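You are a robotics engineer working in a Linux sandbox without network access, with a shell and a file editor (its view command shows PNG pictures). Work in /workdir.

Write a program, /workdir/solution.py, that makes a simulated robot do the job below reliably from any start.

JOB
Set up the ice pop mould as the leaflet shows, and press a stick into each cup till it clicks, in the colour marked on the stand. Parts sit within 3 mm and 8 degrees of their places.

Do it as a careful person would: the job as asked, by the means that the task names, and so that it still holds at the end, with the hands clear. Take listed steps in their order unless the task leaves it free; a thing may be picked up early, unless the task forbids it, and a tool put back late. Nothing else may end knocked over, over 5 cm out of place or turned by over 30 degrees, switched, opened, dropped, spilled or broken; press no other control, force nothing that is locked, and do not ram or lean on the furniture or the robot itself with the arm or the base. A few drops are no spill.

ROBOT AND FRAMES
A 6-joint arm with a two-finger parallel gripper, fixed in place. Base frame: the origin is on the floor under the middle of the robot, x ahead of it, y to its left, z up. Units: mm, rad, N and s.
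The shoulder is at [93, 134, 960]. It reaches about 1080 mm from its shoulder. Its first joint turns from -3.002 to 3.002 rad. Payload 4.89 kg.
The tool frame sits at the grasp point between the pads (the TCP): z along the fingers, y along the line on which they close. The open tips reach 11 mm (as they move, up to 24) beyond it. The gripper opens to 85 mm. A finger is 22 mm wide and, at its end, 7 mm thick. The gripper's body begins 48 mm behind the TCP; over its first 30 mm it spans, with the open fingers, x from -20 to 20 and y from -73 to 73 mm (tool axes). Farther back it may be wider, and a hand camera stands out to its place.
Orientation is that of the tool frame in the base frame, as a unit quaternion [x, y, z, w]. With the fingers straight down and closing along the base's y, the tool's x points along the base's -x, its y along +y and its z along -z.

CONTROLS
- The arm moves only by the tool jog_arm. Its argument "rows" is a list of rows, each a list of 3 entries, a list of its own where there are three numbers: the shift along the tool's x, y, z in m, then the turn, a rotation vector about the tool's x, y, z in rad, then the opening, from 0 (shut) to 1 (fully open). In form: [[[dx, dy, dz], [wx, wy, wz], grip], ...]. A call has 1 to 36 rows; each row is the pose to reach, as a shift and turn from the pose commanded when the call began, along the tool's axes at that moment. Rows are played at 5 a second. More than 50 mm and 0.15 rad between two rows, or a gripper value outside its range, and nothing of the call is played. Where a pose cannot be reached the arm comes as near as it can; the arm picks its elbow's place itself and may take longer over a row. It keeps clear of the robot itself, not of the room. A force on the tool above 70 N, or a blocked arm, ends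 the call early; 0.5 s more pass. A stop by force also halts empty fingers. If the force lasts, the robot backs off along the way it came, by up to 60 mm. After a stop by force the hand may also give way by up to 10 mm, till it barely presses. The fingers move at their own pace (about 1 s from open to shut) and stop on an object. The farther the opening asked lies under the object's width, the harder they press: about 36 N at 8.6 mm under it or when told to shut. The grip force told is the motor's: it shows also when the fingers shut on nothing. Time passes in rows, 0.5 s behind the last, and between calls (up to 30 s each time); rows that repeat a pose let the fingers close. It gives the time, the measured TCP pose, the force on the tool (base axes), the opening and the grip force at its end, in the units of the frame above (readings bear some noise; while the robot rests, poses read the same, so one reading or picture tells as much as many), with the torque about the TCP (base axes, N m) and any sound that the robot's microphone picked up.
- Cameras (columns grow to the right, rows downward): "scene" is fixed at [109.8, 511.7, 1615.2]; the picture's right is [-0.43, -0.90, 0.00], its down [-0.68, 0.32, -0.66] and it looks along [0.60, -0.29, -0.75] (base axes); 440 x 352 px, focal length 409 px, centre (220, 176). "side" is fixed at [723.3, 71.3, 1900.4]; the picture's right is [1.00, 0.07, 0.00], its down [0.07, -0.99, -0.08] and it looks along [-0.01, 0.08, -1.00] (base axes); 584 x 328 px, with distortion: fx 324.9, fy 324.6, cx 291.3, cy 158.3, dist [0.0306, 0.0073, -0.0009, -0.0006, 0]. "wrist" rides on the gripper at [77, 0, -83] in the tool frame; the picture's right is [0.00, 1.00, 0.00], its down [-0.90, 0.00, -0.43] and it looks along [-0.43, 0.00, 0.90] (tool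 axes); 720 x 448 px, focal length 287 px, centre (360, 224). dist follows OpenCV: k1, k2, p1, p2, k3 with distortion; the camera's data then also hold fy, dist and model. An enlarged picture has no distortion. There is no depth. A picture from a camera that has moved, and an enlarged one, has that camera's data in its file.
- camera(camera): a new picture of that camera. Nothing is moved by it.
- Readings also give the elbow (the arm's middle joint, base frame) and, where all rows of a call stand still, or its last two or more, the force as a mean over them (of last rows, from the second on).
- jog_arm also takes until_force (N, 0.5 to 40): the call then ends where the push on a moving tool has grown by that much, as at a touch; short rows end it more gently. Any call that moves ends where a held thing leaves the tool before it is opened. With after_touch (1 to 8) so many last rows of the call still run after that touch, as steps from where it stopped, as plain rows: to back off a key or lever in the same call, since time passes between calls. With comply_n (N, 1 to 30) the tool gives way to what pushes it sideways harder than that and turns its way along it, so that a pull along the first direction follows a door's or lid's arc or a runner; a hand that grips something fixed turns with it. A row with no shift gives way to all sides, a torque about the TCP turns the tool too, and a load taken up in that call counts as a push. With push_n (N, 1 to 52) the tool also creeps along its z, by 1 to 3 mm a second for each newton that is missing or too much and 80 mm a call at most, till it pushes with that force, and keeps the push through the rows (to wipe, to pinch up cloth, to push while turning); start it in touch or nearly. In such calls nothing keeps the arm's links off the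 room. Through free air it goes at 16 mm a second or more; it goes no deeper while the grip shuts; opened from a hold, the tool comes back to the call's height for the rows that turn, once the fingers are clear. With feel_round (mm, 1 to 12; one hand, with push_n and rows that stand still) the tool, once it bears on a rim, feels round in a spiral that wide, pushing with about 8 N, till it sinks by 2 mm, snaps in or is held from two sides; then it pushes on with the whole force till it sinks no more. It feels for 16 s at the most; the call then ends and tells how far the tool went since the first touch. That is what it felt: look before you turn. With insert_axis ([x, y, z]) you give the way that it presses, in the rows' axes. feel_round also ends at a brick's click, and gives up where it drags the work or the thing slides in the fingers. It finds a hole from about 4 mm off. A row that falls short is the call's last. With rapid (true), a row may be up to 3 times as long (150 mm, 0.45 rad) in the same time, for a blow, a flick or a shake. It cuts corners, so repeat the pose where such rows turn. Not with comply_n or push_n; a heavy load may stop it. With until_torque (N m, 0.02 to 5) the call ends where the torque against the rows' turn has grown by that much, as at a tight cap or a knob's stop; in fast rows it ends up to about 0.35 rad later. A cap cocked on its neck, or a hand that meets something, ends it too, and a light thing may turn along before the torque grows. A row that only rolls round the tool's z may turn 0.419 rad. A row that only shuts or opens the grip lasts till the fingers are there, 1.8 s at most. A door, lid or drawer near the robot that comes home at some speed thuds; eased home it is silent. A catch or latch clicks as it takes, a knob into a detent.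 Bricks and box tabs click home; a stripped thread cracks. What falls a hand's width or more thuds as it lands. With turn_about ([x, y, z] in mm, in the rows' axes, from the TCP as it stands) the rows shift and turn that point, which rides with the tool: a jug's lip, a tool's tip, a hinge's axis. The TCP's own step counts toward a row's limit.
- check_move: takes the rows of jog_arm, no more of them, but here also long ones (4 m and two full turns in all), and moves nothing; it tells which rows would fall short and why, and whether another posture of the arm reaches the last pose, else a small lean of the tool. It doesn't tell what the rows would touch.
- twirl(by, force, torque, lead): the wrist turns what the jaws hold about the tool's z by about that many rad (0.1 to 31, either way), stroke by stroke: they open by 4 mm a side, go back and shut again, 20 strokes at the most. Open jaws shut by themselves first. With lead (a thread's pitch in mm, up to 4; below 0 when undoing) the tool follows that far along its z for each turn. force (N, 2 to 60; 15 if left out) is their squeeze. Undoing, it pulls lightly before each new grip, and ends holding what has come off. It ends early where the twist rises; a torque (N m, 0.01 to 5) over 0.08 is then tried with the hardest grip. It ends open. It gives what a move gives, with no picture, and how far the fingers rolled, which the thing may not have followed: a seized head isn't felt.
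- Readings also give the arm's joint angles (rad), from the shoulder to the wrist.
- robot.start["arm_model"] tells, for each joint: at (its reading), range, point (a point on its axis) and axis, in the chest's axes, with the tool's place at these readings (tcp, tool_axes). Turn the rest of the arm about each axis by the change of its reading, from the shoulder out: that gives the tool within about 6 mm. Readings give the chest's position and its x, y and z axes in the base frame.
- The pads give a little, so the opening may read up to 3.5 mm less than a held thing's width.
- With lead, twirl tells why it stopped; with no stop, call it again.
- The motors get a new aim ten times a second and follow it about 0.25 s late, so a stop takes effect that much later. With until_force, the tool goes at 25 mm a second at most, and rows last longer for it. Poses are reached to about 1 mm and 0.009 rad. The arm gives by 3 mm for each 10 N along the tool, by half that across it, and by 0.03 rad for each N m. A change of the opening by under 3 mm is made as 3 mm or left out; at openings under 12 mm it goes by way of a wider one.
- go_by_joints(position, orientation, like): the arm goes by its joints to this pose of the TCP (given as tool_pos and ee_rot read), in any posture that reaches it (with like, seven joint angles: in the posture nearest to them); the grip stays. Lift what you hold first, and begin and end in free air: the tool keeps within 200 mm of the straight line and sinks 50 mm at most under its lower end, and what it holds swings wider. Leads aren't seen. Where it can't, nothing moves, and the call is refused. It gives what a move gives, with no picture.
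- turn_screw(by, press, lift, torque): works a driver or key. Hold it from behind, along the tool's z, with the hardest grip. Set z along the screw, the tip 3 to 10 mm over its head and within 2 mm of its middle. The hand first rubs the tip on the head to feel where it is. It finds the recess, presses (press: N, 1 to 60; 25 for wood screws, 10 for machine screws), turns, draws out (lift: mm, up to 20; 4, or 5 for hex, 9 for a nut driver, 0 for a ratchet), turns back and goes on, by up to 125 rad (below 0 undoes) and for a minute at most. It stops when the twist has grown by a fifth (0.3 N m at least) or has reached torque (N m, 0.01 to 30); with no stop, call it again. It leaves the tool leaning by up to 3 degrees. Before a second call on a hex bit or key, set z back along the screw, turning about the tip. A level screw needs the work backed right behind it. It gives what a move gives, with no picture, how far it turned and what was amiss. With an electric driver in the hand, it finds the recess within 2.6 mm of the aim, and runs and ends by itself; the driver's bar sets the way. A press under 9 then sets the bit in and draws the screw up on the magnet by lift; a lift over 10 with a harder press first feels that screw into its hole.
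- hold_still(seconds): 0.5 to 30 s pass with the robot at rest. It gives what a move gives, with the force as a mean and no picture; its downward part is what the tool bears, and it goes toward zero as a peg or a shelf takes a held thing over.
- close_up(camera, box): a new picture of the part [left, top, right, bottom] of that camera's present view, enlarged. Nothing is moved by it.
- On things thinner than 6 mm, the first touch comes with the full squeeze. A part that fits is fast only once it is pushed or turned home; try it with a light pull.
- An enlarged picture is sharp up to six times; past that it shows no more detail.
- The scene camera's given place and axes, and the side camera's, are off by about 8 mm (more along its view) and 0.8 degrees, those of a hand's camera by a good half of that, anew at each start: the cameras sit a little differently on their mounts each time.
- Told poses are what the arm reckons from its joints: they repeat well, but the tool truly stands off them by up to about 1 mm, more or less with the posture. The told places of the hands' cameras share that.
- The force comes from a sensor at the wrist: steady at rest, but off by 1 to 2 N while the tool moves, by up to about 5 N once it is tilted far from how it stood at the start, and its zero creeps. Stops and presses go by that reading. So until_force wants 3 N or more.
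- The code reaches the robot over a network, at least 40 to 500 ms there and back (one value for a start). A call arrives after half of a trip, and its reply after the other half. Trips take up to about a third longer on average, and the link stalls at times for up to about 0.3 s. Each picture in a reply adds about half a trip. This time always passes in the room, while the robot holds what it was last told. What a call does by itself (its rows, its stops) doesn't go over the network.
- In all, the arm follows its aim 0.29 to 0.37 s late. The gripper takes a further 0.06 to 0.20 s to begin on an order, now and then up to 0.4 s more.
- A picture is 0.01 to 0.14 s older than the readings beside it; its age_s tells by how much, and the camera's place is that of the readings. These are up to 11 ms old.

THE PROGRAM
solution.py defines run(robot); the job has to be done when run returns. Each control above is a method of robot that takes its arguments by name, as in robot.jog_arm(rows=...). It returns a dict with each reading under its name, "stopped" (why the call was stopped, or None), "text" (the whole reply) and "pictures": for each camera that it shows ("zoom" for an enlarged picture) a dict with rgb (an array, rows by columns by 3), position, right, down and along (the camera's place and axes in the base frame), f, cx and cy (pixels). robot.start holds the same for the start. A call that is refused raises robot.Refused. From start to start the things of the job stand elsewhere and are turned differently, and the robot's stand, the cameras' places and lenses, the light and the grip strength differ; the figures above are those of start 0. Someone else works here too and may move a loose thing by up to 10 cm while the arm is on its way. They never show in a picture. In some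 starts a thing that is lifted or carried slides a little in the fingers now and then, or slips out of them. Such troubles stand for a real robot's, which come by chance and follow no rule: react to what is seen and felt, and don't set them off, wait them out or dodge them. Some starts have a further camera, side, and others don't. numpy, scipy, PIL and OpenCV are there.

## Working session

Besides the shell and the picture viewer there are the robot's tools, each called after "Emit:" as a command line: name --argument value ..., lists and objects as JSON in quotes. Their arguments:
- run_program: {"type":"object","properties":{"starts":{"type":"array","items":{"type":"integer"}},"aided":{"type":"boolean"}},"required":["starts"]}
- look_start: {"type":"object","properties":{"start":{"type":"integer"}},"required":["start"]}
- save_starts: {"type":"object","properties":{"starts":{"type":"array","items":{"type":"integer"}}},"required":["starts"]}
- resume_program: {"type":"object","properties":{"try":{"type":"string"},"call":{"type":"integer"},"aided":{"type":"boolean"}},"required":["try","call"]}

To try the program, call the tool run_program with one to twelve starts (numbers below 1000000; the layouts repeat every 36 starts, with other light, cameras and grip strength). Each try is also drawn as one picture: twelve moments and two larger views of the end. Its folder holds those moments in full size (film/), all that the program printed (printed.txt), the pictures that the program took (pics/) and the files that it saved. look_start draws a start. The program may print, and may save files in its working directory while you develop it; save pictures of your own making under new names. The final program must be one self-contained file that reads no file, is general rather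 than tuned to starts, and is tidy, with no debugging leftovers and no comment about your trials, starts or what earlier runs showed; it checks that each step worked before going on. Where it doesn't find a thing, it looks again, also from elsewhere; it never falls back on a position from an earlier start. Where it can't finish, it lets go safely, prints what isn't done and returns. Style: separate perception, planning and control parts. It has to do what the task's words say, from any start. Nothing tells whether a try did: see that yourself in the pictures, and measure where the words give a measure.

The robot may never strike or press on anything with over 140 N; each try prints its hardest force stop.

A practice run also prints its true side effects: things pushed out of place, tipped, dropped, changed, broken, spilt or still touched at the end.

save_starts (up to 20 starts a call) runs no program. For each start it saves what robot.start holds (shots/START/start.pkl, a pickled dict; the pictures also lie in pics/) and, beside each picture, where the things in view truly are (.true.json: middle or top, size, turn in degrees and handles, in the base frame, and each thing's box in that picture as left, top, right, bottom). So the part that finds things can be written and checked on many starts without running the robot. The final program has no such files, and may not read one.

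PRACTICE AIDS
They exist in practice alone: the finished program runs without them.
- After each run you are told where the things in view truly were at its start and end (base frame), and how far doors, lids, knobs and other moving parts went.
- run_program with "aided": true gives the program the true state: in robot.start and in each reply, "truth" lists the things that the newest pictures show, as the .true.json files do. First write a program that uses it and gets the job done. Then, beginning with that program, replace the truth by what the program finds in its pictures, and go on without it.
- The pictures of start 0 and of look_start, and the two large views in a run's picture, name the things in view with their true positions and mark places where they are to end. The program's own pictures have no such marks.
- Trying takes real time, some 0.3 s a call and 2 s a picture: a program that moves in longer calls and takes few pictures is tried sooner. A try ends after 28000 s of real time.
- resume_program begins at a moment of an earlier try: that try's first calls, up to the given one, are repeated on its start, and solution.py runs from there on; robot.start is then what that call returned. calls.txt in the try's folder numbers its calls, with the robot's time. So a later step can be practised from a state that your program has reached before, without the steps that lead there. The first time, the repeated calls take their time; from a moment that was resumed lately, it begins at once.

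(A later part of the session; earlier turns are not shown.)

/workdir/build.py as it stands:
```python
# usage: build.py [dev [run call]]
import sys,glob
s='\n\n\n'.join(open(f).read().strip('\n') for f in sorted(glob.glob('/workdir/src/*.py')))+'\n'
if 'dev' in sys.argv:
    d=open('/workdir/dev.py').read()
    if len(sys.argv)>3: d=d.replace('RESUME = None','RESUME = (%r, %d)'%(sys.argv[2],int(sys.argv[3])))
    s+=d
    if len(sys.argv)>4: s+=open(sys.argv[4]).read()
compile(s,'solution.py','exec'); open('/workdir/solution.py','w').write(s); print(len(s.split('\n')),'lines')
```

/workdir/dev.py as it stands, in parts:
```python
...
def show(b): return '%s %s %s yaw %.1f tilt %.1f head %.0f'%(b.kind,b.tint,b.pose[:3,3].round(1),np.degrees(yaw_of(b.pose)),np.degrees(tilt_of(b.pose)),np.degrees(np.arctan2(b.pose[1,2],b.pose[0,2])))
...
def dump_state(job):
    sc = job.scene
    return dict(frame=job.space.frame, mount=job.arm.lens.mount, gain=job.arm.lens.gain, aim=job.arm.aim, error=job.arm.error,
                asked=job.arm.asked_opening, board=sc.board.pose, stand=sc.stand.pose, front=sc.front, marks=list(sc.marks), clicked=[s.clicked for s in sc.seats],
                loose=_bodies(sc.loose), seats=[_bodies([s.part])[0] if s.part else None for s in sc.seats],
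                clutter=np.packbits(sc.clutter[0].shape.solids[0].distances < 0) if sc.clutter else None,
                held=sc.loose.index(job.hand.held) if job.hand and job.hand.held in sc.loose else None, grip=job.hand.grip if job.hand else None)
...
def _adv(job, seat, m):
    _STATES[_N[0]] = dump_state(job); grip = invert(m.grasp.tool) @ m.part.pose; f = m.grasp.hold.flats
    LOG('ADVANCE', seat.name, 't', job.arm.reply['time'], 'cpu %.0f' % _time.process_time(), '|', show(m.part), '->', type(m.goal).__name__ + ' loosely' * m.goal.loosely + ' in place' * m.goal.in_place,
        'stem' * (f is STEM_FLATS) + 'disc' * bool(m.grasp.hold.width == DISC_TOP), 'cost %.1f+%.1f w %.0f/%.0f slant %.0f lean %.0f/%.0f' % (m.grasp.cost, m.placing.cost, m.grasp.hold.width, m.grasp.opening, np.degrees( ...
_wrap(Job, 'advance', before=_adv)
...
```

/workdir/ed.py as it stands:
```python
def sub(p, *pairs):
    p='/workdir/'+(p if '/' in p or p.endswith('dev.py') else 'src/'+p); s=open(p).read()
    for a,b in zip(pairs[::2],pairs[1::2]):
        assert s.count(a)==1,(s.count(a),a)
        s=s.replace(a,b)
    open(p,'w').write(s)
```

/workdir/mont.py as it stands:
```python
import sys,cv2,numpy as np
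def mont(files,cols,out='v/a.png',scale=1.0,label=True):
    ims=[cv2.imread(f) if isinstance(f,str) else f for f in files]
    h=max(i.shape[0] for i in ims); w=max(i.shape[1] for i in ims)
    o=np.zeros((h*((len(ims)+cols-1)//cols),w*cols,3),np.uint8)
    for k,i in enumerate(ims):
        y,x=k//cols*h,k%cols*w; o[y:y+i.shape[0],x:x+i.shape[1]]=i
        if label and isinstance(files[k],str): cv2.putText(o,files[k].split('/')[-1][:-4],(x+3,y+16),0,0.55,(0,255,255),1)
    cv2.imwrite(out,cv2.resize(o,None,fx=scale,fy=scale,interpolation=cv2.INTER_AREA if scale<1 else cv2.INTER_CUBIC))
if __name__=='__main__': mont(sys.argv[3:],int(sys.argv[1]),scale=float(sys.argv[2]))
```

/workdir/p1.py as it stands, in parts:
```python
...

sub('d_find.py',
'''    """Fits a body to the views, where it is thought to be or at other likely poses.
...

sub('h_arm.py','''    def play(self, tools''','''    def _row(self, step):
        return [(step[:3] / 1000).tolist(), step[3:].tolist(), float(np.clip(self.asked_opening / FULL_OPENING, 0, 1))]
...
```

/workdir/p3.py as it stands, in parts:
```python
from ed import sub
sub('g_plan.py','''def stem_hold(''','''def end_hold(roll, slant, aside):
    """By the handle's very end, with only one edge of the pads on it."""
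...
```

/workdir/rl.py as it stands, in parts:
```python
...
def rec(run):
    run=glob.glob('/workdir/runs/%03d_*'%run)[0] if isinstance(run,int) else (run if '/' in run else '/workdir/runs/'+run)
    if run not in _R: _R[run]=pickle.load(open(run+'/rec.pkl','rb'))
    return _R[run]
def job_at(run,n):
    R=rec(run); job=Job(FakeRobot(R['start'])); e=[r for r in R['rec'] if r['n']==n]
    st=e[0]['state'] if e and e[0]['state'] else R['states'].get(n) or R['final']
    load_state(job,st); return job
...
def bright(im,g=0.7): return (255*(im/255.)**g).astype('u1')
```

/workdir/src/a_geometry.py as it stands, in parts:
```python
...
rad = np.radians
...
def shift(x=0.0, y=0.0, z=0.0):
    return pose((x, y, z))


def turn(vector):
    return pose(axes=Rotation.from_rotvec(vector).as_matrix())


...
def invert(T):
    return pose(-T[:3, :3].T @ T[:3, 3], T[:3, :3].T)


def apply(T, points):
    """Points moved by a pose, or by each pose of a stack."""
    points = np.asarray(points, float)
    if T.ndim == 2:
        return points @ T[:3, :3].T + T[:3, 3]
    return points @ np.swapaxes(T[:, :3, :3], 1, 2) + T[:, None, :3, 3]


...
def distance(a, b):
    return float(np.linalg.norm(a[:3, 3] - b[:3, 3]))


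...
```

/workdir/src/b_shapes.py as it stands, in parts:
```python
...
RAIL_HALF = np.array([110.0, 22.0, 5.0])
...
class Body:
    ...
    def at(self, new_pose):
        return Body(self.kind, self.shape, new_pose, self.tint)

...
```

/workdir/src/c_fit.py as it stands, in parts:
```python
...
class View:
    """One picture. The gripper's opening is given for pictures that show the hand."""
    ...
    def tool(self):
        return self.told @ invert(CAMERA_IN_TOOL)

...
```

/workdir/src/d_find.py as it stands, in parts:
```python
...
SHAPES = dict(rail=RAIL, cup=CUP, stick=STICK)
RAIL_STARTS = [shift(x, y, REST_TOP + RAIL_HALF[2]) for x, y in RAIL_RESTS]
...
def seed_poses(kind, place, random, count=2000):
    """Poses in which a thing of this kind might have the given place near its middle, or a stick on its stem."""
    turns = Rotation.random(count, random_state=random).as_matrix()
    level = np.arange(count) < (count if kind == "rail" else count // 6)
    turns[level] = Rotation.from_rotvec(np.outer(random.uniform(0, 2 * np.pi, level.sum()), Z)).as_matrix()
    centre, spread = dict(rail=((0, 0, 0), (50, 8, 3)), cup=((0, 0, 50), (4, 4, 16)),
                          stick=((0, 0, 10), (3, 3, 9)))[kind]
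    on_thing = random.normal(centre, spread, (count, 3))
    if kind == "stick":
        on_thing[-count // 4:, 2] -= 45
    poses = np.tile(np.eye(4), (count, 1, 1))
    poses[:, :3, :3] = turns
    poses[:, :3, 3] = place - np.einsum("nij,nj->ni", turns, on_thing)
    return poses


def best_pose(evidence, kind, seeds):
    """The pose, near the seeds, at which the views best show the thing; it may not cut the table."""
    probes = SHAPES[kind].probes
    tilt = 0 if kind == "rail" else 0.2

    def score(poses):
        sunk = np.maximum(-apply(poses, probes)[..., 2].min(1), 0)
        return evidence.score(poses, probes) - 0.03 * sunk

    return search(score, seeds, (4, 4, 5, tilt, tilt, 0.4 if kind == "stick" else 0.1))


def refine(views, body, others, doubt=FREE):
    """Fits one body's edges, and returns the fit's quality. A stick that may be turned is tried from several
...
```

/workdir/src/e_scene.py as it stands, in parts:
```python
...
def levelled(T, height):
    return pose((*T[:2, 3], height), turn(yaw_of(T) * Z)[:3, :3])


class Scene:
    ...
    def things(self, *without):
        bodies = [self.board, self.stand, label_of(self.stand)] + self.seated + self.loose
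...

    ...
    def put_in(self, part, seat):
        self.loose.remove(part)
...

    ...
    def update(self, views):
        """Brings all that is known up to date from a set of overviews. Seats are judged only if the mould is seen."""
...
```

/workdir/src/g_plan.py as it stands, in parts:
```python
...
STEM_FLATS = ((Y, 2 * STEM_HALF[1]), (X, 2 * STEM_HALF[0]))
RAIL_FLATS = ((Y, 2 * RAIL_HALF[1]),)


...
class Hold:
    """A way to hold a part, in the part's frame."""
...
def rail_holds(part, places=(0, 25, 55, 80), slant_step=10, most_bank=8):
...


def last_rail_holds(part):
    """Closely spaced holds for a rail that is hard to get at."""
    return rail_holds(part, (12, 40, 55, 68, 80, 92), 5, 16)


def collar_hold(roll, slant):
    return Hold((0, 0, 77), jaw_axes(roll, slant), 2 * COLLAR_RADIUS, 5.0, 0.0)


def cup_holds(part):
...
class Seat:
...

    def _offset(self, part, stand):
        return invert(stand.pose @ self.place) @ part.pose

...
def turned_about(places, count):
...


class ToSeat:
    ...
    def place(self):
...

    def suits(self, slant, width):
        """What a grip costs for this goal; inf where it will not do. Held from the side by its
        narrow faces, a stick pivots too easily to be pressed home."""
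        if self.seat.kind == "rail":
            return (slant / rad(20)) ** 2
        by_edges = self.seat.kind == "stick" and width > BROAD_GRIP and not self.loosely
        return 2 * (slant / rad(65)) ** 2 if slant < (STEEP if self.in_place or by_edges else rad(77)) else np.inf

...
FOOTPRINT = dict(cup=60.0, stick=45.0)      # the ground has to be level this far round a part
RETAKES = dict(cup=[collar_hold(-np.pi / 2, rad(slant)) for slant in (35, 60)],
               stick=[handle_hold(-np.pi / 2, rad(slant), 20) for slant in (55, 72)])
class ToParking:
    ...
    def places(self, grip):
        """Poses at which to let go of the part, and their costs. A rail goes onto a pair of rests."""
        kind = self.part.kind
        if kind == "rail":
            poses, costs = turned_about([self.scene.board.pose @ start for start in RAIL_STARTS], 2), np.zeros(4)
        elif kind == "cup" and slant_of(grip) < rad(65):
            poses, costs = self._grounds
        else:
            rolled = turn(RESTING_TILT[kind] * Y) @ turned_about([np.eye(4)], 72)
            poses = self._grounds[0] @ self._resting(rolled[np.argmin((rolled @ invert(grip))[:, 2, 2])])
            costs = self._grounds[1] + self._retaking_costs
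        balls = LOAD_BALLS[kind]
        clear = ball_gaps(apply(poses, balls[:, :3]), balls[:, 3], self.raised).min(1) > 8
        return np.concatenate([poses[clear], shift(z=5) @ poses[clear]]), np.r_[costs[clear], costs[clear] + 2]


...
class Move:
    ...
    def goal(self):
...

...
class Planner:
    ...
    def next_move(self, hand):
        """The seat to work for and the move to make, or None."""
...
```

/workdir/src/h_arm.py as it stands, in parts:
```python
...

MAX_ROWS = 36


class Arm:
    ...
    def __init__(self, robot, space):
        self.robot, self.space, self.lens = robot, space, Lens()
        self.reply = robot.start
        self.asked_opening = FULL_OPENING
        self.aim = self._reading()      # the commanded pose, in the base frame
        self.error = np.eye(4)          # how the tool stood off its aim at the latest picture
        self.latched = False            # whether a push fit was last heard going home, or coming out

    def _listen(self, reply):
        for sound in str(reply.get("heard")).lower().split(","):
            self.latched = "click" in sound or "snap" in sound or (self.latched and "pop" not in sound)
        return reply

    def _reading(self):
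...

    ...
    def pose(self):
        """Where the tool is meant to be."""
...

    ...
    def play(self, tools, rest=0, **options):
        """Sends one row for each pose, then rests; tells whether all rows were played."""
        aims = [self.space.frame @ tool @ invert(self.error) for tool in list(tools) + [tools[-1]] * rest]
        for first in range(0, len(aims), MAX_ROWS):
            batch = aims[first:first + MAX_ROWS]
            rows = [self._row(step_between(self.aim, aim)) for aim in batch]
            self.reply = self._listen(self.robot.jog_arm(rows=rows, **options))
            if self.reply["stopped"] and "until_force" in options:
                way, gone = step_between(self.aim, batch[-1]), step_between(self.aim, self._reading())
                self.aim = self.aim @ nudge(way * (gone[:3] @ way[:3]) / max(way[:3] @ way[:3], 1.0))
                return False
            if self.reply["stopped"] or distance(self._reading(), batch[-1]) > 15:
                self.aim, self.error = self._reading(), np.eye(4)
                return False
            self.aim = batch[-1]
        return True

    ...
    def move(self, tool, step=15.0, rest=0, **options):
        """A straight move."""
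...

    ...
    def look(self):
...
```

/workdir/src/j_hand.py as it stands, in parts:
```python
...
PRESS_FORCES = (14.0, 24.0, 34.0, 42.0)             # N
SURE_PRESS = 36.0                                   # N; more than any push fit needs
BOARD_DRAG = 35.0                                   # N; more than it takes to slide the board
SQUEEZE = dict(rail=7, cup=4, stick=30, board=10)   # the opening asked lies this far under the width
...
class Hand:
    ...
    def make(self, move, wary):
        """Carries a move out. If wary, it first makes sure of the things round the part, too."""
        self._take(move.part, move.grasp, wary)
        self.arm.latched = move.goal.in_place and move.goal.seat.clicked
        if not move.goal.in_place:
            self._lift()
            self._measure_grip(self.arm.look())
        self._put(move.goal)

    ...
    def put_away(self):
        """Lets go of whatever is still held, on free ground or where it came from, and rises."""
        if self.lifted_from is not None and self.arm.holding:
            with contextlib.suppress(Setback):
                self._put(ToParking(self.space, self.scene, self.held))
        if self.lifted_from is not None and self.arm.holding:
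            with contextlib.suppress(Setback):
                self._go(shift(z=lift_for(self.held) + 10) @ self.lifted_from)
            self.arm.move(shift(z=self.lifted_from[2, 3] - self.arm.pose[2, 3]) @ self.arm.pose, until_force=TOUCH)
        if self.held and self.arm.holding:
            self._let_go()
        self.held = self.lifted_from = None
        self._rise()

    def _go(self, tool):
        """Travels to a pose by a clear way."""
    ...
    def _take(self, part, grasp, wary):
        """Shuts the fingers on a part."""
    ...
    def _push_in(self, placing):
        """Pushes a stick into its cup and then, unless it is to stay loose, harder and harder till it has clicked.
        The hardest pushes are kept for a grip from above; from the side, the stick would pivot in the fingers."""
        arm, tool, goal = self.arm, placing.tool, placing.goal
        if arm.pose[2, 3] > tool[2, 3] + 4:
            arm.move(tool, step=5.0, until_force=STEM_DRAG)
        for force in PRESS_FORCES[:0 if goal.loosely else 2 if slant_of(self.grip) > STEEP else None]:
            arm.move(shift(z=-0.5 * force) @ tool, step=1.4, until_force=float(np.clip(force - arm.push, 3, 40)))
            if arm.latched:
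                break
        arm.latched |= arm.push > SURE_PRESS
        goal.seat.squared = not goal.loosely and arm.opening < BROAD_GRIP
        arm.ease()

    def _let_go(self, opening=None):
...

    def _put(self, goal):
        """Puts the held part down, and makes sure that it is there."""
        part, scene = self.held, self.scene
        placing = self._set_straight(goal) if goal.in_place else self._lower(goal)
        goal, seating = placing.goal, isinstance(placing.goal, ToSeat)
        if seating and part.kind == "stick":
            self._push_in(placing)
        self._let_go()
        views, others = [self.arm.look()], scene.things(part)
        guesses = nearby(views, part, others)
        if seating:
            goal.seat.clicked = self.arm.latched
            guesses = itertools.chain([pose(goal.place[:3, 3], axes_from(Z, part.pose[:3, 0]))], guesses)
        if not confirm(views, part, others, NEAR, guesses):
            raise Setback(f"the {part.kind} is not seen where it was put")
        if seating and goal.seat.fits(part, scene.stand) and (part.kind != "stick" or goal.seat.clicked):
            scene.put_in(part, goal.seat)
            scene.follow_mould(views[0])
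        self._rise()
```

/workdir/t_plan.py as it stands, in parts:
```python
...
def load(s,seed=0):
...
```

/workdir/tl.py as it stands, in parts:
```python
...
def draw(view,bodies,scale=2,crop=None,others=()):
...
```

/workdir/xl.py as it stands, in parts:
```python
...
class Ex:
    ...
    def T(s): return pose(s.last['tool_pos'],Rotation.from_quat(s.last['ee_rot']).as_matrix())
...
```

Emit:
run_program --starts '[129,132]' --aided false

```text
start 129: the program ran to its end; ended at 1631 s after 575 calls; force stops 0; side effects: none; picture: runs/034_start129/film.png
truly, at the start (base frame, mm): blue rail middle [619.0, 429.0, 766.0], turned -45.0 degrees; blue rail middle [938.0, 110.0, 766.0], turned -45.0 degrees; mould cup middle [445.0, 507.0, 781.0], turned -26.0 degrees; mould cup middle [480.0, 442.0, 790.0], turned -142.0 degrees; mould cup middle [506.0, 225.0, 781.0], turned 153.0 degrees; mould cup middle [381.0, 395.0, 781.0], turned 73.0 degrees; mould cup middle [501.0, 353.0, 790.0], turned 115.0 degrees; mould cup middle [820.0, 315.0, 781.0], turned 42.0 degrees; red pop stick middle [1010.0, -20.0, 763.0], turned 26.0 degrees; yellow pop stick middle [760.0, -3.0, 763.0], turned 101.0 degrees; green pop stick middle [888.0, -140.0, 763.0], turned -65.0 degrees; red pop stick middle [955.0, 233.0, 763.0], turned 91.0 degrees; yellow pop stick middle [632.0, 86.0, 763.0], turned -129.0 degrees; green pop stick middle [816.0, -62.0, 763.0], turned 100.0 degrees; mould stand middle [707.0, 198.0, 794.0], turned -45.0 degrees
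truly, at the end (base frame, mm): blue rail middle [729.0, 221.0, 828.0], turned -45.0 degrees; blue rail middle [685.0, 175.0, 828.0], turned 135.0 degrees; mould cup middle [685.0, 175.0, 804.0], turned -35.0 degrees; mould cup middle [768.0, 181.0, 804.0], turned -151.0 degrees; mould cup middle [689.0, 260.0, 804.0], turned 146.0 degrees; mould cup middle [646.0, 214.0, 804.0], turned -12.0 degrees; mould cup middle [728.0, 221.0, 804.0], turned 121.0 degrees; mould cup middle [724.0, 135.0, 804.0], turned 42.0 degrees; red pop stick middle [646.0, 214.0, 833.0], turned 135.0 degrees; yellow pop stick middle [685.0, 175.0, 834.0], turned -45.0 degrees; green pop stick middle [769.0, 181.0, 834.0], turned -45.0 degrees; red pop stick middle [689.0, 260.0, 834.0], turned -45.0 degrees; yellow pop stick middle [729.0, 221.0, 834.0], turned -45.0 degrees; green pop stick middle [724.0, 135.0, 834.0], turned -44.0 degrees; mould board middle [732.0, 223.0, 775.0], turned -45.0 degrees; mould stand middle [707.0, 198.0, 794.0], turned -45.0 degrees
front rail: a rail did not come up
front middle cup: the move was cut short
back middle stick: the move was cut short
back right stick: the move was cut short
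The mould is set up.

start 132: the program ran to its end; ended at 1120 s after 425 calls; force stops 0; side effects: none; picture: runs/034_start132/film.png
truly, at the start (base frame, mm): blue rail middle [725.0, 322.0, 766.0], turned -45.0 degrees; blue rail middle [1044.0, 4.0, 766.0], turned -45.0 degrees; mould cup middle [490.0, 243.0, 781.0], turned -70.0 degrees; mould cup middle [532.0, 372.0, 781.0], turned 71.0 degrees; mould cup middle [913.0, 155.0, 790.0], turned 137.0 degrees; mould cup middle [566.0, 177.0, 781.0], turned -125.0 degrees; mould cup middle [607.0, 418.0, 781.0], turned -54.0 degrees; mould cup middle [711.0, 230.0, 790.0], turned -45.0 degrees; red pop stick middle [1095.0, 48.0, 763.0], turned -57.0 degrees; yellow pop stick middle [931.0, -38.0, 799.0], turned 61.0 degrees; green pop stick middle [1043.0, -208.0, 763.0], turned -126.0 degrees; red pop stick middle [977.0, -197.0, 763.0], turned -43.0 degrees; yellow pop stick middle [846.0, -132.0, 763.0], turned -142.0 degrees; green pop stick middle [952.0, -109.0, 804.0], turned -45.0 degrees; mould stand middle [813.0, 92.0, 794.0], turned -45.0 degrees; mould board middle [838.0, 117.0, 775.0], turned -45.0 degrees
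truly, at the end (base frame, mm): blue rail middle [836.0, 115.0, 828.0], turned -45.0 degrees; blue rail middle [791.0, 70.0, 828.0], turned -45.0 degrees; mould cup middle [876.0, 75.0, 804.0], turned -28.0 degrees; mould cup middle [790.0, 70.0, 804.0], turned 16.0 degrees; mould cup middle [830.0, 31.0, 804.0], turned 174.0 degrees; mould cup middle [837.0, 115.0, 804.0], turned -155.0 degrees; mould cup middle [750.0, 110.0, 804.0], turned -87.0 degrees; mould cup middle [797.0, 154.0, 804.0], turned -36.0 degrees; red pop stick middle [796.0, 154.0, 833.0], turned 135.0 degrees; yellow pop stick middle [837.0, 115.0, 834.0], turned 135.0 degrees; green pop stick middle [831.0, 31.0, 834.0], turned 134.0 degrees; red pop stick middle [750.0, 110.0, 834.0], turned 135.0 degrees; yellow pop stick middle [790.0, 70.0, 834.0], turned 135.0 degrees; green pop stick middle [877.0, 75.0, 834.0], turned -45.0 degrees; folded orange t-shirt middle [322.0, 551.0, 771.0], turned -44.0 degrees; folded orange t-shirt middle [319.0, 553.0, 750.0], turned -46.0 degrees
back middle cup: the move was cut short
front middle stick: something near has been moved
The mould is set up.
```

```bash
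cd /workdir && cat tl.py; cat runs/033_start129/pics/081_wrist.json | cut -c1-500; echo; awk '{printf "%s:%s:%s ", $1, int($2), substr($4,1,3)}' runs/033_start129/calls.txt | cut -c1-1900; echo; ls runs/033_start129/pics/*wrist.png | xargs -n1 basename | cut -c1-3 | tr '\n' ' '
```

```text
# offline test helpers
import pickle,glob,sys,time,os
for _f in sorted(glob.glob('/workdir/src/*.py')): exec(compile(open(_f).read(),_f,'exec'))
np.set_printoptions(precision=2,suppress=True,linewidth=200)
from mont import mont
import lay
DEG=np.array([1,1,1,57.3,57.3,57.3])
def draw(view,bodies,scale=2,crop=None,others=()):
    im=cv2.resize(view.rgb[...,::-1],None,fx=scale,fy=scale,interpolation=cv2.INTER_CUBIC)
    for b in bodies:
        if not len(b.shape.edges) or b.tint is None: continue
        m=match_edges(view,b,view.depths([o for o in list(bodies)+list(others) if o is not b]),1)
        if m is None: continue
        for a,f in zip(view.project(apply(b.pose,m.points))[0],m.found):
            cv2.circle(im,tuple(((a*scale-0.5)*8).astype(int)),8,(255,255,0) if f>0.5 else (255,0,255),-1,cv2.LINE_AA,3)
    if crop is not None:
        c=(view.project(crop[0])[0]*scale).astype(int); h=int(crop[1]*scale)
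        im=cv2.copyMakeBorder(im,h,h,h,h,cv2.BORDER_CONSTANT); c=np.clip(c,0,view.size*scale); im=im[c[1]:c[1]+2*h,c[0]:c[0]+2*h]
    return im
def show(b): return '%s %s %s yaw %.0f tilt %.1f head %.0f'%(b.kind,b.tint,b.pose[:3,3].round(1),np.degrees(yaw_of(b.pose)),np.degrees(tilt_of(b.pose)),np.degrees(np.arctan2(b.pose[1,2],b.pose[0,2])))
SURVEYS={int(r.split('start')[1]):r for r in sorted(glob.glob('/workdir/runs/00[89]_*'))}
VERB=False
def DEBUG(*a):
    if VERB: print('   ',*[round(float(x),2) if isinstance(x,(float,np.floating)) else x for x in a])
EXTRA=0
{"position": [636.2, 515.1, 1138.2], "right": [0.8095, 0.5018, -0.3047], "down": [0.5855, -0.7288, 0.3552], "along": [-0.0438, -0.4659, -0.8837], "f": 286.7, "cx": 360.0, "cy": 224.0, "age_s": 0.019}

1:7:jog 2:7:cam 3:10:jog 4:11:cam 5:14:jog 6:15:cam 7:23:jog 8:25:jog 9:26:cam 10:29:jog 11:29:cam 12:36:jog 13:36:cam 14:40:jog 15:40:cam 16:44:jog 17:44:cam 18:49:jog 19:49:cam 20:57:jog 21:57:cam 22:63:jog 23:63:cam 24:95:jog 25:100:jog 26:101:cam 27:102:jog 28:105:jog 29:107:jog 30:110:jog 31:111:cam 32:116:jog 33:116:cam 34:118:jog 35:120:jog 36:122:jog 37:126:jog 38:126:cam 39:128:jog 40:133:jog 41:136:jog 42:136:cam 43:138:jog 44:141:jog 45:144:jog 46:147:jog 47:147:cam 48:156:jog 49:158:jog 50:167:jog 51:169:jog 52:169:cam 53:173:jog 54:173:cam 55:181:jog 56:184:jog 57:184:cam 58:187:jog 59:187:cam 60:194:jog 61:195:cam 62:198:jog 63:199:cam 64:202:jog 65:202:cam 66:211:jog 67:212:jog 68:212:cam 69:220:jog 70:221:cam 71:226:jog 72:226:cam 73:250:jog 74:251:cam 75:259:jog 76:261:jog 77:262:cam 78:265:jog 79:265:cam 80:271:jog 81:272:cam 82:275:jog 83:276:cam 84:283:jog 85:283:cam 86:291:jog 87:291:cam 88:296:jog 89:297:cam 90:302:jog 91:302:cam 92:325:jog 93:325:cam 94:329:jog 95:329:cam 96:338:jog 97:340:jog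 98:340:cam 99:343:jog 100:344:cam 101:351:jog 102:351:cam 103:354:jog 104:355:cam 105:358:jog 106:359:cam 107:364:jog 108:364:cam 109:372:jog 110:372:cam 111:377:jog 112:378:cam 113:395:jog 114:403:jog 115:403:cam 116:405:jog 117:408:jog 118:410:jog 119:413:jog 120:413:cam 121:419:jog 122:419:cam 123:421:jog 124:426:jog 125:427:jog 126:431:jog 127:431:cam 128:433:jog 129:438:jog 130:444:jog 131:445:cam 132:446:jog 133:449:jog 134:451:jog 135:454:jog 136:455:cam 137:460:jog 138:460:cam 139:462:jog 140:467:jog 141:469:jog 142:472:jog 143:473:cam 144:474:jog 145:480:jog 146:486:jog 147:486:cam 148:487:jog 149:490:jog 150:492:jog 151:496:jog 152:496:cam 153:502:jog 154:503:cam 155:505:jog 156:509:jog 157:511:jog 158:515:jog 159:515:cam 160:517:jog 161:525:jog 162:525:cam 163:528:jog 164:529:cam 165:537:jog 166:539:jog 167:540:cam 168:543:jog 169:543:cam 170:55

000 003 005 008 012 015 018 020 023 026 029 032 037 043 046 052 057 063 070 072 076 078 081 083 085 089 091 094 097 100 103 105 107 110 112 114 117 120 122 125 128 130 132 134 137 139 141 145 150 153 158 163 168 170 176 180 186 188 193 197 199 202 204 206 209 211 213 215 217 221 226 228 234 238 243 246 253 257 267 270 275 279 287 292 297 299 304 309 314 317 325 329 339 342 346 348 350 352 354 356 358 361 
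```

```bash
cd /workdir && cat > cl.py <<'EOF'
# rebuild the program's knowledge from the pictures of a clean run
exec(open('/workdir/rl.py').read())
import json
def pics(run):
    calls=[int(l.split()[0]) for l in open(f'/workdir/runs/{run}/calls.txt') if l.split()[-1]=='camera']
    files=sorted(glob.glob(f'/workdir/runs/{run}/pics/*_wrist.png'))[1:]
    assert len(calls)==len(files),(len(calls),len(files))
    out={}
    for n,f in zip(calls,files):
        p=json.load(open(f[:-4]+'.json')); p['rgb']=cv2.imread(f)[...,::-1].copy(); out[n]=p
    return out
def rebuilt(run,like,first=(7,24)):
    P=pics(run); job=job_at(like,min(rec(like)['states'])); job.arm.lens.mount=job.arm.lens.mount.copy()
    return job,P
EOF
cat > t33.py <<'EOF'
exec(open('/workdir/cl.py').read())
job,P=rebuilt('033_start129','034_start129')
V=lambda n,op=54: View(P[n],job.space.frame,job.arm.lens,op)
ns=[52,54,57,59,61,63,65,68,70,72]
ims=[]
for n in [47]+ns:
    v=V(n); ims.append(bright(draw(v,[],1.5,(np.array([70,80,40.]),130))))
cv2.imwrite('v/a.png',np.vstack([np.hstack((ims+[ims[0]*0])[i:i+4]) for i in (0,4,8)]))
sc=job.scene
r=[b for b in sc.loose if b.kind=='rail']; sc.put_in(min(r,key=lambda b:b.pose[0,3]),job.seats[0])
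views=[V(n) for n in ns]; sc.update(views)
for b in sc.loose: print(show(b))
print(apply(invert(job.space.frame),[801,212,777]))
EOF
OMP_NUM_THREADS=1 python3 t33.py
```

```text
Traceback (most recent call last):
  File "/workdir/t33.py", line 7, in <module>
    v=V(n); ims.append(bright(draw(v,[],1.5,(np.array([70,80,40.]),130))))
                              ~~~~^^^^^^^^^^^^^^^^^^^^^^^^^^^^^^^^^^^^^^
  File "<string>", line 18, in draw
TypeError: slice indices must be integers or None or have an __index__ method
```

```bash
cd /workdir && sed -i 's/draw(v,\[\],1.5,(np.array(\[70,80,40.\]),130))/draw(v,[],2,(np.array([60,80,40.]),90))/' t33.py && OMP_NUM_THREADS=1 python3 t33.py
```

```text
stick red [371.6  71.4  19.2] yaw -85 tilt 106.1 head 70
stick red [143.1 192.9  19.4] yaw -43 tilt 109.5 head -131
stick yellow [  26.6 -143.4   20.5] yaw -81 tilt 107.3 head -84
stick yellow [170.1 -98.2  20.8] yaw 144 tilt 106.8 head 146
stick green [ 376.4 -113.9   20.2] yaw 156 tilt 106.7 head -20
stick green [ 251.5 -100.2   19.9] yaw 142 tilt 106.8 head 145
cup white [-333.2   12.5   10. ] yaw 13 tilt 0.1 head 159
cup white [-370.2  -90.6    1. ] yaw 146 tilt 0.2 head 76
cup white [ -3.1 162.7   0.9] yaw -75 tilt 0.3 head -149
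cup white [-404.3   33.6    1.2] yaw -163 tilt 0.1 head -34
cup white [-255.1  -35.6   10. ] yaw 67 tilt 0.1 head 145
cup white [-161.  -122.6    1. ] yaw 81 tilt 0.2 head 143
[55.52 76.76 38.43]
```

View /workdir/v/a.png

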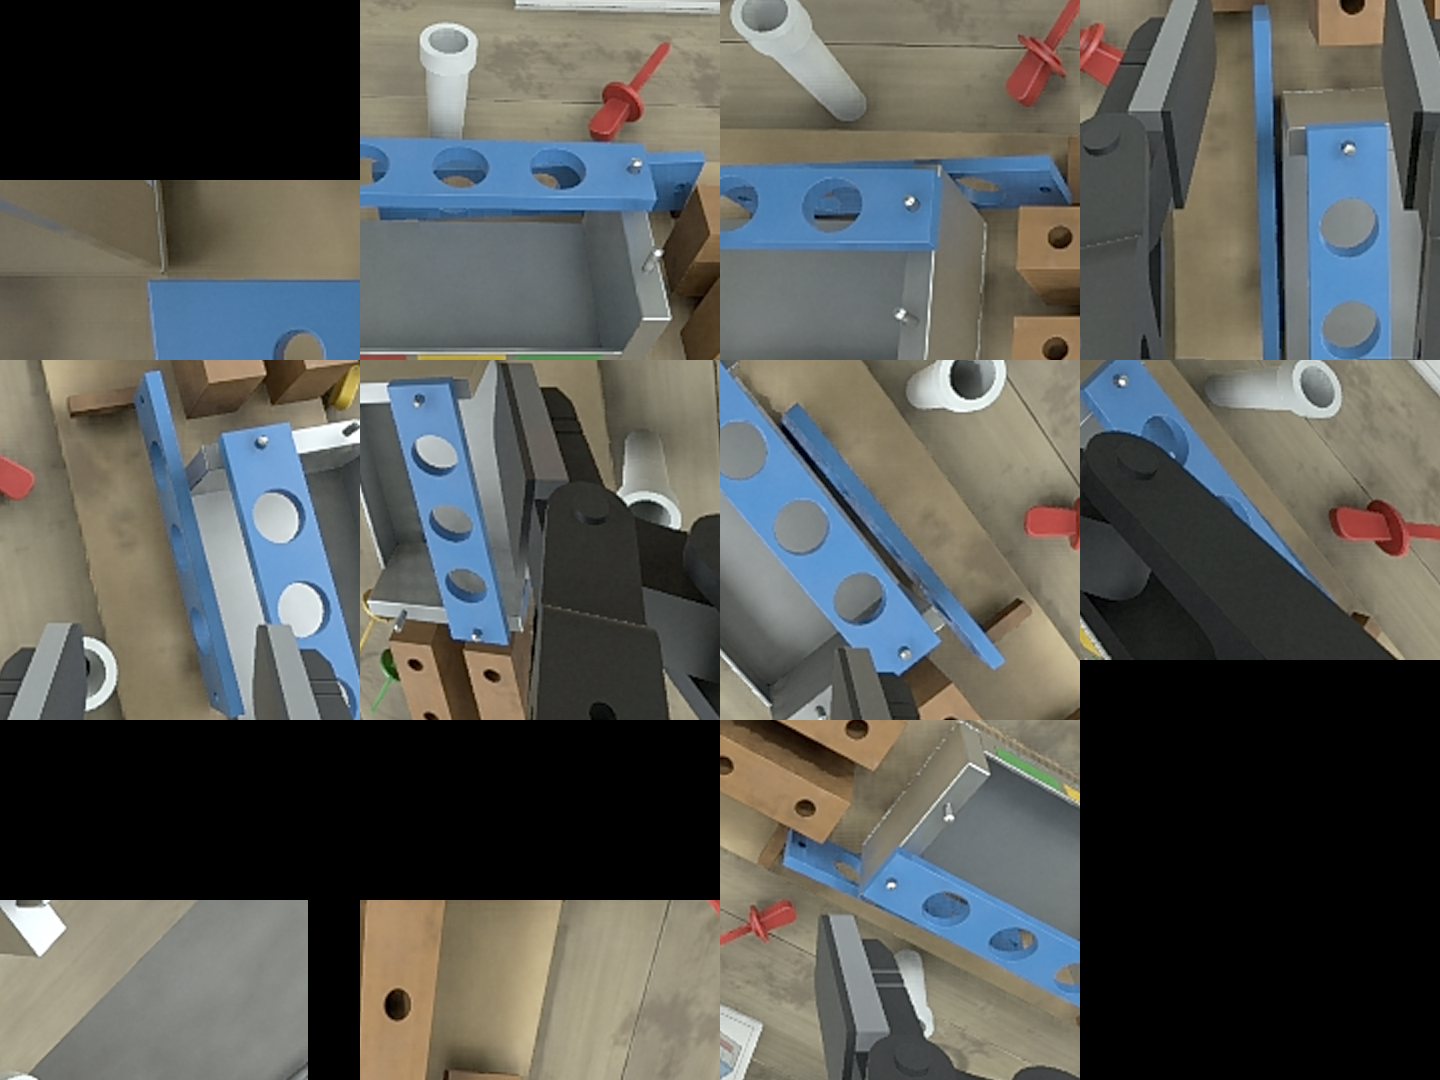

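```bash
cd /workdir && awk 'NR>=296 && NR<=396 {printf "%s:%.1f%s ", $1, $2-p, ($4=="camera"?"CAM\n":"")} {p=$2}' runs/033_start132/calls.txt; echo; cat > t34.py <<'EOF'
exec(open('/workdir/cl.py').read())
job,P=rebuilt('033_start132','034_start132')
V=lambda n,op=21: View(P[n],job.space.frame,job.arm.lens,op)
ims=[]
for n in [k for k in P if 300<=k<=392]:
    v=V(n); print(n,v.tool[:3,3].round(1),'lean %.0f'%np.degrees(np.arccos(-v.tool[2,2])))
EOF
OMP_NUM_THREADS=1 python3 t34.py
```

```text
296:0.3CAM
 297:1.4 298:2.8 299:2.1 300:2.9 301:0.3CAM
 302:10.3 303:1.7 304:0.3CAM
 305:1.7 306:3.0 307:2.7 308:2.3 309:3.5 310:1.3 311:1.9 312:3.4 313:0.3CAM
 314:1.9 315:5.5 316:4.9 317:0.3CAM
 318:1.3 319:2.9 320:1.8 321:3.0 322:0.3CAM
 323:9.2 324:0.3CAM
 325:2.0 326:0.3CAM
 327:1.7 328:4.3 329:1.3 330:1.7 331:3.4 332:0.3CAM
 333:1.7 334:3.3 335:3.7 336:0.3CAM
 337:1.4 338:2.8 339:2.1 340:3.8 341:2.5 342:3.3 343:3.8 344:4.9 345:2.7 346:1.3 347:0.3CAM
 348:2.1 349:3.4 350:6.8 351:0.3CAM
 352:1.4 353:2.8 354:1.9 355:1.2 356:2.5 357:2.1 358:2.1 359:3.7 360:1.9 361:3.3 362:0.3CAM
 363:2.0 364:3.2 365:1.4 366:0.3CAM
 367:1.4 368:2.8 369:1.9 370:1.3 371:2.5 372:2.1 373:2.1 374:1.9 375:2.8 376:1.4 377:0.3CAM
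 378:2.0 379:3.7 380:1.5 381:0.3CAM
 382:1.3 383:2.8 384:2.1 385:1.3 386:2.5 387:2.1 388:2.1 389:1.9 390:2.5 391:1.4 392:0.3CAM
 393:2.0 394:3.4 395:1.5 396:0.3CAM
 
301 [ 175.6 -181.3   63.4] lean 62
304 [-16.7 -31.6 210.2] lean 45
313 [-51.7 -31.1 172.8] lean 45
317 [ 365.4 -120.    72. ] lean 35
322 [376.  -91.8  72.1] lean 35
324 [ 47.3 -53.7 207.4] lean 73
326 [ 46.9 -56.8 213.4] lean 70
332 [  36.1 -101.6  158.1] lean 70
336 [ 54.8 -29.6 197.3] lean 1
347 [ 53.6 -35.1 138.8] lean 0
351 [ 49.7 -34.  194.5] lean 2
362 [ 54.1 -31.7 182.6] lean 2
366 [ 57.2 -31.2 191.5] lean 1
377 [ 54.8 -32.4 133.8] lean 0
381 [ 53.7 -32.2 191.6] lean 0
392 [ 55.1 -32.7 134. ] lean 1
```

```bash
cd /workdir && cat > x_press.py <<'EOF'

def experiment(job, rec):
    arm = job.arm
    print('heard at the resumed call:', rec._r.start.get('heard'), rec._r.start['opening'], rec._r.start['ft_force'])
    arm.aim, arm.error, arm.asked_opening = arm._reading(), np.eye(4), 0.0
    tool = arm.pose
    for force in PRESS_FORCES:
        ok = arm.move(shift(z=-0.5 * force) @ tool, step=1.4, until_force=float(np.clip(force - arm.push, 3, 40)))
        print(force, ok, arm.place.round(1), 'push', arm.push, arm.reply.get('heard'), str(arm.reply['stopped'])[:150])
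EOF
n=$(grep ADVANCE runs/034_start132/dev.log | tail -1 | sed 's/^\[\([0-9]*\)\].*/\1/'); python3 build.py dev 034_start132 $n x_press.py
```

```text
2574 lines
```

Emit:
resume_program --try "033_start132" --call 339 --aided false

```text
start 132: the program ran to its end; ended at 891 s after 4 calls; force stops 0; side effects: mould stick is still touched; picture: runs/035_start132/film.png
truly, at the start (base frame, mm): blue rail middle [725.0, 322.0, 766.0], turned -45.0 degrees; blue rail middle [1044.0, 4.0, 766.0], turned -45.0 degrees; mould cup middle [490.0, 243.0, 781.0], turned -70.0 degrees; mould cup middle [532.0, 372.0, 781.0], turned 71.0 degrees; mould cup middle [913.0, 155.0, 790.0], turned 137.0 degrees; mould cup middle [566.0, 177.0, 781.0], turned -125.0 degrees; mould cup middle [607.0, 418.0, 781.0], turned -54.0 degrees; mould cup middle [711.0, 230.0, 790.0], turned -45.0 degrees; red pop stick middle [1095.0, 48.0, 763.0], turned -57.0 degrees; yellow pop stick middle [931.0, -38.0, 799.0], turned 61.0 degrees; green pop stick middle [1043.0, -208.0, 763.0], turned -126.0 degrees; red pop stick middle [977.0, -197.0, 763.0], turned -43.0 degrees; yellow pop stick middle [846.0, -132.0, 763.0], turned -142.0 degrees; green pop stick middle [952.0, -109.0, 804.0], turned -45.0 degrees; mould stand middle [813.0, 92.0, 794.0], turned -45.0 degrees; mould board middle [838.0, 117.0, 775.0], turned -45.0 degrees
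truly, at the end (base frame, mm): blue rail middle [836.0, 114.0, 828.0], turned -45.0 degrees; blue rail middle [791.0, 70.0, 828.0], turned -45.0 degrees; mould cup middle [876.0, 75.0, 804.0], turned -26.0 degrees; mould cup middle [791.0, 70.0, 804.0], turned 70.0 degrees; mould cup middle [831.0, 29.0, 804.0], turned 115.0 degrees; mould cup middle [837.0, 114.0, 804.0], turned -178.0 degrees; mould cup middle [751.0, 109.0, 804.0], turned -98.0 degrees; mould cup middle [797.0, 154.0, 804.0], turned -34.0 degrees; red pop stick middle [796.0, 155.0, 834.0], turned 135.0 degrees; yellow pop stick middle [837.0, 115.0, 834.0], turned 135.0 degrees; green pop stick middle [827.0, 28.0, 838.0], turned -149.0 degrees; red pop stick middle [750.0, 109.0, 833.0], turned 135.0 degrees; yellow pop stick middle [790.0, 70.0, 834.0], turned 135.0 degrees; green pop stick middle [876.0, 75.0, 834.0], turned -45.0 degrees; mould stand middle [813.0, 92.0, 794.0], turned -45.0 degrees; mould board middle [838.0, 117.0, 775.0], turned -45.0 degrees
heard at the resumed call: None 12.0 [0.2, -0.1, -0.3]
14.0 True [ 56.6 -33.5 148. ] push 12.9 None None
24.0 True [ 56.7 -33.5 147.9] push 22.2 None None
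34.0 False [ 57.  -33.4 147.8] push 31.4 None None
42.0 False [ 57.  -32.6 138.9] push 2.7 None stopped in row 14: the force on the tool changed by as much as was asked; the commanded pose now lies on the row's line, as far along as the tool got
```

Emit:
resume_program --try "033_start132" --call 340 --aided false

```text
start 132: the program ran to its end; ended at 895 s after 4 calls; force stops 0; side effects: mould stick is still touched; picture: runs/036_start132/film.png
truly, at the start (base frame, mm): blue rail middle [725.0, 322.0, 766.0], turned -45.0 degrees; blue rail middle [1044.0, 4.0, 766.0], turned -45.0 degrees; mould cup middle [490.0, 243.0, 781.0], turned -70.0 degrees; mould cup middle [532.0, 372.0, 781.0], turned 71.0 degrees; mould cup middle [913.0, 155.0, 790.0], turned 137.0 degrees; mould cup middle [566.0, 177.0, 781.0], turned -125.0 degrees; mould cup middle [607.0, 418.0, 781.0], turned -54.0 degrees; mould cup middle [711.0, 230.0, 790.0], turned -45.0 degrees; red pop stick middle [1095.0, 48.0, 763.0], turned -57.0 degrees; yellow pop stick middle [931.0, -38.0, 799.0], turned 61.0 degrees; green pop stick middle [1043.0, -208.0, 763.0], turned -126.0 degrees; red pop stick middle [977.0, -197.0, 763.0], turned -43.0 degrees; yellow pop stick middle [846.0, -132.0, 763.0], turned -142.0 degrees; green pop stick middle [952.0, -109.0, 804.0], turned -45.0 degrees; mould stand middle [813.0, 92.0, 794.0], turned -45.0 degrees; mould board middle [838.0, 117.0, 775.0], turned -45.0 degrees
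truly, at the end (base frame, mm): blue rail middle [836.0, 114.0, 828.0], turned -45.0 degrees; blue rail middle [790.0, 70.0, 828.0], turned -45.0 degrees; mould cup middle [875.0, 75.0, 804.0], turned -26.0 degrees; mould cup middle [790.0, 70.0, 804.0], turned 70.0 degrees; mould cup middle [830.0, 30.0, 804.0], turned 112.0 degrees; mould cup middle [837.0, 114.0, 804.0], turned -178.0 degrees; mould cup middle [751.0, 109.0, 804.0], turned -98.0 degrees; mould cup middle [797.0, 154.0, 804.0], turned -34.0 degrees; red pop stick middle [796.0, 155.0, 834.0], turned 135.0 degrees; yellow pop stick middle [837.0, 115.0, 834.0], turned 135.0 degrees; green pop stick middle [826.0, 29.0, 838.0], turned 135.0 degrees; red pop stick middle [750.0, 109.0, 833.0], turned 135.0 degrees; yellow pop stick middle [790.0, 70.0, 834.0], turned 135.0 degrees; green pop stick middle [876.0, 75.0, 834.0], turned -45.0 degrees; mould stand middle [813.0, 92.0, 794.0], turned -45.0 degrees; mould board middle [838.0, 117.0, 775.0], turned -45.0 degrees
heard at the resumed call: None 12.0 [0.1, 0.1, -1.1]
14.0 True [ 54.5 -35.6 148.3] push 12.7 None None
24.0 True [ 54.6 -35.3 148.1] push 22.2 None None
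34.0 False [ 54.7 -35.1 147.9] push 31.0 None None
42.0 False [ 55.7 -35.4 139.6] push 2.6 None stopped in row 15: the force on the tool changed by as much as was asked; the commanded pose now lies on the row's line, as far along as the tool got
```

```bash
cd /workdir && cp -r src src_bak5 && cat > /tmp/e.py <<'EOF'
from ed import sub
# ---- clicks
sub('h_arm.py',
'''        self.latched = False            # whether a push fit was last heard going home, or coming out
''','''        self.listener = None            # is told every sound that is heard
''',
'''        for sound in str(reply.get("heard")).lower().split(","):
            self.latched = "click" in sound or "snap" in sound or (self.latched and "pop" not in sound)
        return reply
''','''        if self.listener:
            for sound in str(reply.get("heard")).lower().split(","):
                self.listener(sound)
        return reply
''',
'''            if self.reply["stopped"] or distance(self._reading(), batch[-1]) > 15:
''','''            give = ARM_GIVE * np.linalg.norm(self.reply["ft_force"])
            if self.reply["stopped"] or distance(self._reading(), batch[-1]) > 15 + give:
''',
'''MAX_ROWS = 36
''','''MAX_ROWS = 36
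ARM_GIVE = 0.6      # the most that the tool stays behind its aim, for each N
''')
sub('g_plan.py',
'''    def _offset(self, part, stand):''','''    def hear(self, sound):
        """Notes a push fit going home, or coming out."""
        self.clicked = "click" in sound or "snap" in sound or (self.clicked and "pop" not in sound)

    def _offset(self, part, stand):''')
sub('j_hand.py',
'''SURE_PRESS = 36.0                                   # N; more than any push fit needs
''','',
'''        self._take(move.part, move.grasp, wary)
        self.arm.latched = move.goal.in_place and move.goal.seat.clicked
''','''        if isinstance(move.goal, ToSeat):
            move.goal.seat.clicked &= move.goal.in_place
            self.arm.listener = move.goal.seat.hear
        self._take(move.part, move.grasp, wary)
''',
'''            if arm.latched:
                break
        arm.latched |= arm.push > SURE_PRESS
''','''            if goal.seat.clicked:
                break
''',
'''            goal.seat.clicked = self.arm.latched
''','',
'''        self._let_go()
        views, others = [self.arm.look()], scene.things(part)
''','''        self._let_go()
        if part.kind == "rail" and not seating:
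            part.pose = levelled(part.pose, RAIL_STARTS[0][2, 3])
        views, others = [self.arm.look()], scene.things(part)
''')
# ---- rails in any pose
sub('d_find.py',
'''    level = np.arange(count) < (count if kind == "rail" else count // 6)
''','''    if kind == "rail":
        turns = Rotation.from_euler("ZYX", random.uniform(-1, 1, (count, 3)) * rad([180, 25, 90])).as_matrix()
    level = np.arange(count) < count // 6
''',
'''def best_pose(evidence, kind, seeds):
    """The pose, near the seeds, at which the views best show the thing; it may not cut the table."""
    probes = SHAPES[kind].probes
    tilt = 0 if kind == "rail" else 0.2
''','''def best_pose(evidence, kind, seeds):
    """The pose, near the seeds, at which the views best show the thing; it may not cut the table.
    One view does not tell how a rail is tilted."""
    probes = SHAPES[kind].probes
    tilts = (0.2, 0.2) if kind != "rail" else (0.25, 0.06) if len(evidence.views) > 1 else (0, 0)
''',
'''(4, 4, 5, tilt, tilt, 0.4 if''','''(4, 4, 5, *tilts, 0.4 if''')
sub('g_plan.py',
'''RAIL_FLATS = ((Y, 2 * RAIL_HALF[1]),)
''','''RAIL_FLATS, FACE_FLATS = ((Y, 2 * RAIL_HALF[1]),), ((Z, 2 * RAIL_HALF[2]),)
''',
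'''def last_rail_holds(part):
    """Closely spaced holds for a rail that is hard to get at."""
    return rail_holds(part, (12, 40, 55, 68, 80, 92), 5, 16)
''','''def last_rail_holds(part):
    """Closely spaced holds for a rail that is hard to get at, and holds by the faces for one that is on edge."""
    yield from rail_holds(part, (12, 40, 55, 68, 80, 92), 5, 16)
    for x, side, slant, bank, depth in itertools.product((-100, -84, -56, -28, 28, 56, 84, 100), (1, -1),
                                                         range(-45, 46, 15), range(-24, 25, 8), (14.0, 9.0)):
        axes = turn(side * np.pi / 2 * X)[:3, :3] @ turn(rad(slant) * Y)[:3, :3] @ turn(rad(bank) * X)[:3, :3]
        yield Hold((x, side * RAIL_HALF[1], 0), axes, 2 * RAIL_HALF[2], depth,
                   (x / 60) ** 2 + (slant / 40) ** 2 + (bank / 12) ** 2, FACE_FLATS)
''',
'''        if self.seat.kind == "rail":
            return (slant / rad(20)) ** 2
''','''        if self.seat.kind == "rail":
            return (slant / rad(20)) ** 2 if width > RAIL_HALF[1] else np.inf
''',
'''RETAKES = dict(''','''# A rail that is held by its faces is stood on its lower edge, leaning so far that it falls flat.
LEANINGS = [shift(0, -15, -RAIL_HALF[2]) @ turn(rad(angle) * X) @ shift(0, *RAIL_HALF[1:]) for angle in (30, 45, 60)]
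RETAKES = dict(''',
'''            poses, costs = turned_about([self.scene.board.pose @ start for start in RAIL_STARTS], 2), np.zeros(4)
''','''            poses = turned_about([self.scene.board.pose @ start for start in RAIL_STARTS], 2)
            if abs(grip[1, 2]) > 0.7:
                poses = turned_about([flat @ leaning for flat in poses for leaning in LEANINGS], 2)
            costs = 4 * np.arccos(poses[:, 2, 2].clip(max=1))
''')
sub('dev.py', "'stem' * (f is STEM_FLATS)", "'stem' * (f is STEM_FLATS) + 'faces' * (f is FACE_FLATS)")
EOF
PYTHONPATH=/workdir python3 /tmp/e.py && cat >> t33.py <<'EOF'
for b in sc.loose:
    if b.kind=='rail': print('roll/pitch/yaw',Rotation.from_matrix(b.pose[:3,:3]).as_euler('ZYX',degrees=True)[::-1], refine(views,b.at(b.pose),sc.things(b)))
hand=views[-1].tool; t=time.time()
seat,m=job.planner.next_move(hand)
lean=lambda T: np.degrees(np.arccos(-T[2,2]))
print(seat.name,type(m.goal).__name__,m.grasp.hold.point,m.grasp.hold.depth,'op',m.grasp.opening,'cost',m.grasp.cost,m.placing.cost,'lean',lean(m.grasp.tool),lean(m.placing.tool),m.placing.part[:3,3],time.time()-t)
st=dump_state(job); os.makedirs('runs/fake129',exist_ok=True); pickle.dump(dict(start=rec('034_start129')['start'],states={72:st}),open('runs/fake129/rec.pkl','wb'))
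EOF
sed -i 's/^for b in sc.loose: print(show(b))/print([show(b) for b in sc.loose if b.kind=="rail"])/' t33.py; OMP_NUM_THREADS=1 python3 t33.py; grep -l "rail: \|SETBACK.*rail" runs/0[23]*/printed.txt | tr '\n' ' '
```

```text
['rail blue [56.1 76.3 37. ] yaw 1 tilt 90.3 head 91']
[55.52 76.76 38.43]
roll/pitch/yaw [-90.31  -3.56   0.83] (0.693150870220948, 1154)
front rail ToParking (84, np.float64(-22.0), 0) 9.0 op 24 cost 2.7613157895618503 5.474697778443535 lean 3.569257888444513 44.99639417828679 [-225.36  104.81   40.1 ] 7.667273044586182
runs/024_start13/printed.txt runs/024_start2/printed.txt runs/024_start6/printed.txt runs/024_start7/printed.txt runs/026_start64/printed.txt runs/026_start68/printed.txt runs/028_start45/printed.txt runs/030_start114/printed.txt runs/030_start119/printed.txt runs/033_start127/printed.txt runs/033_start129/printed.txt runs/033_start133/printed.txt runs/034_start129/printed.txt 
```

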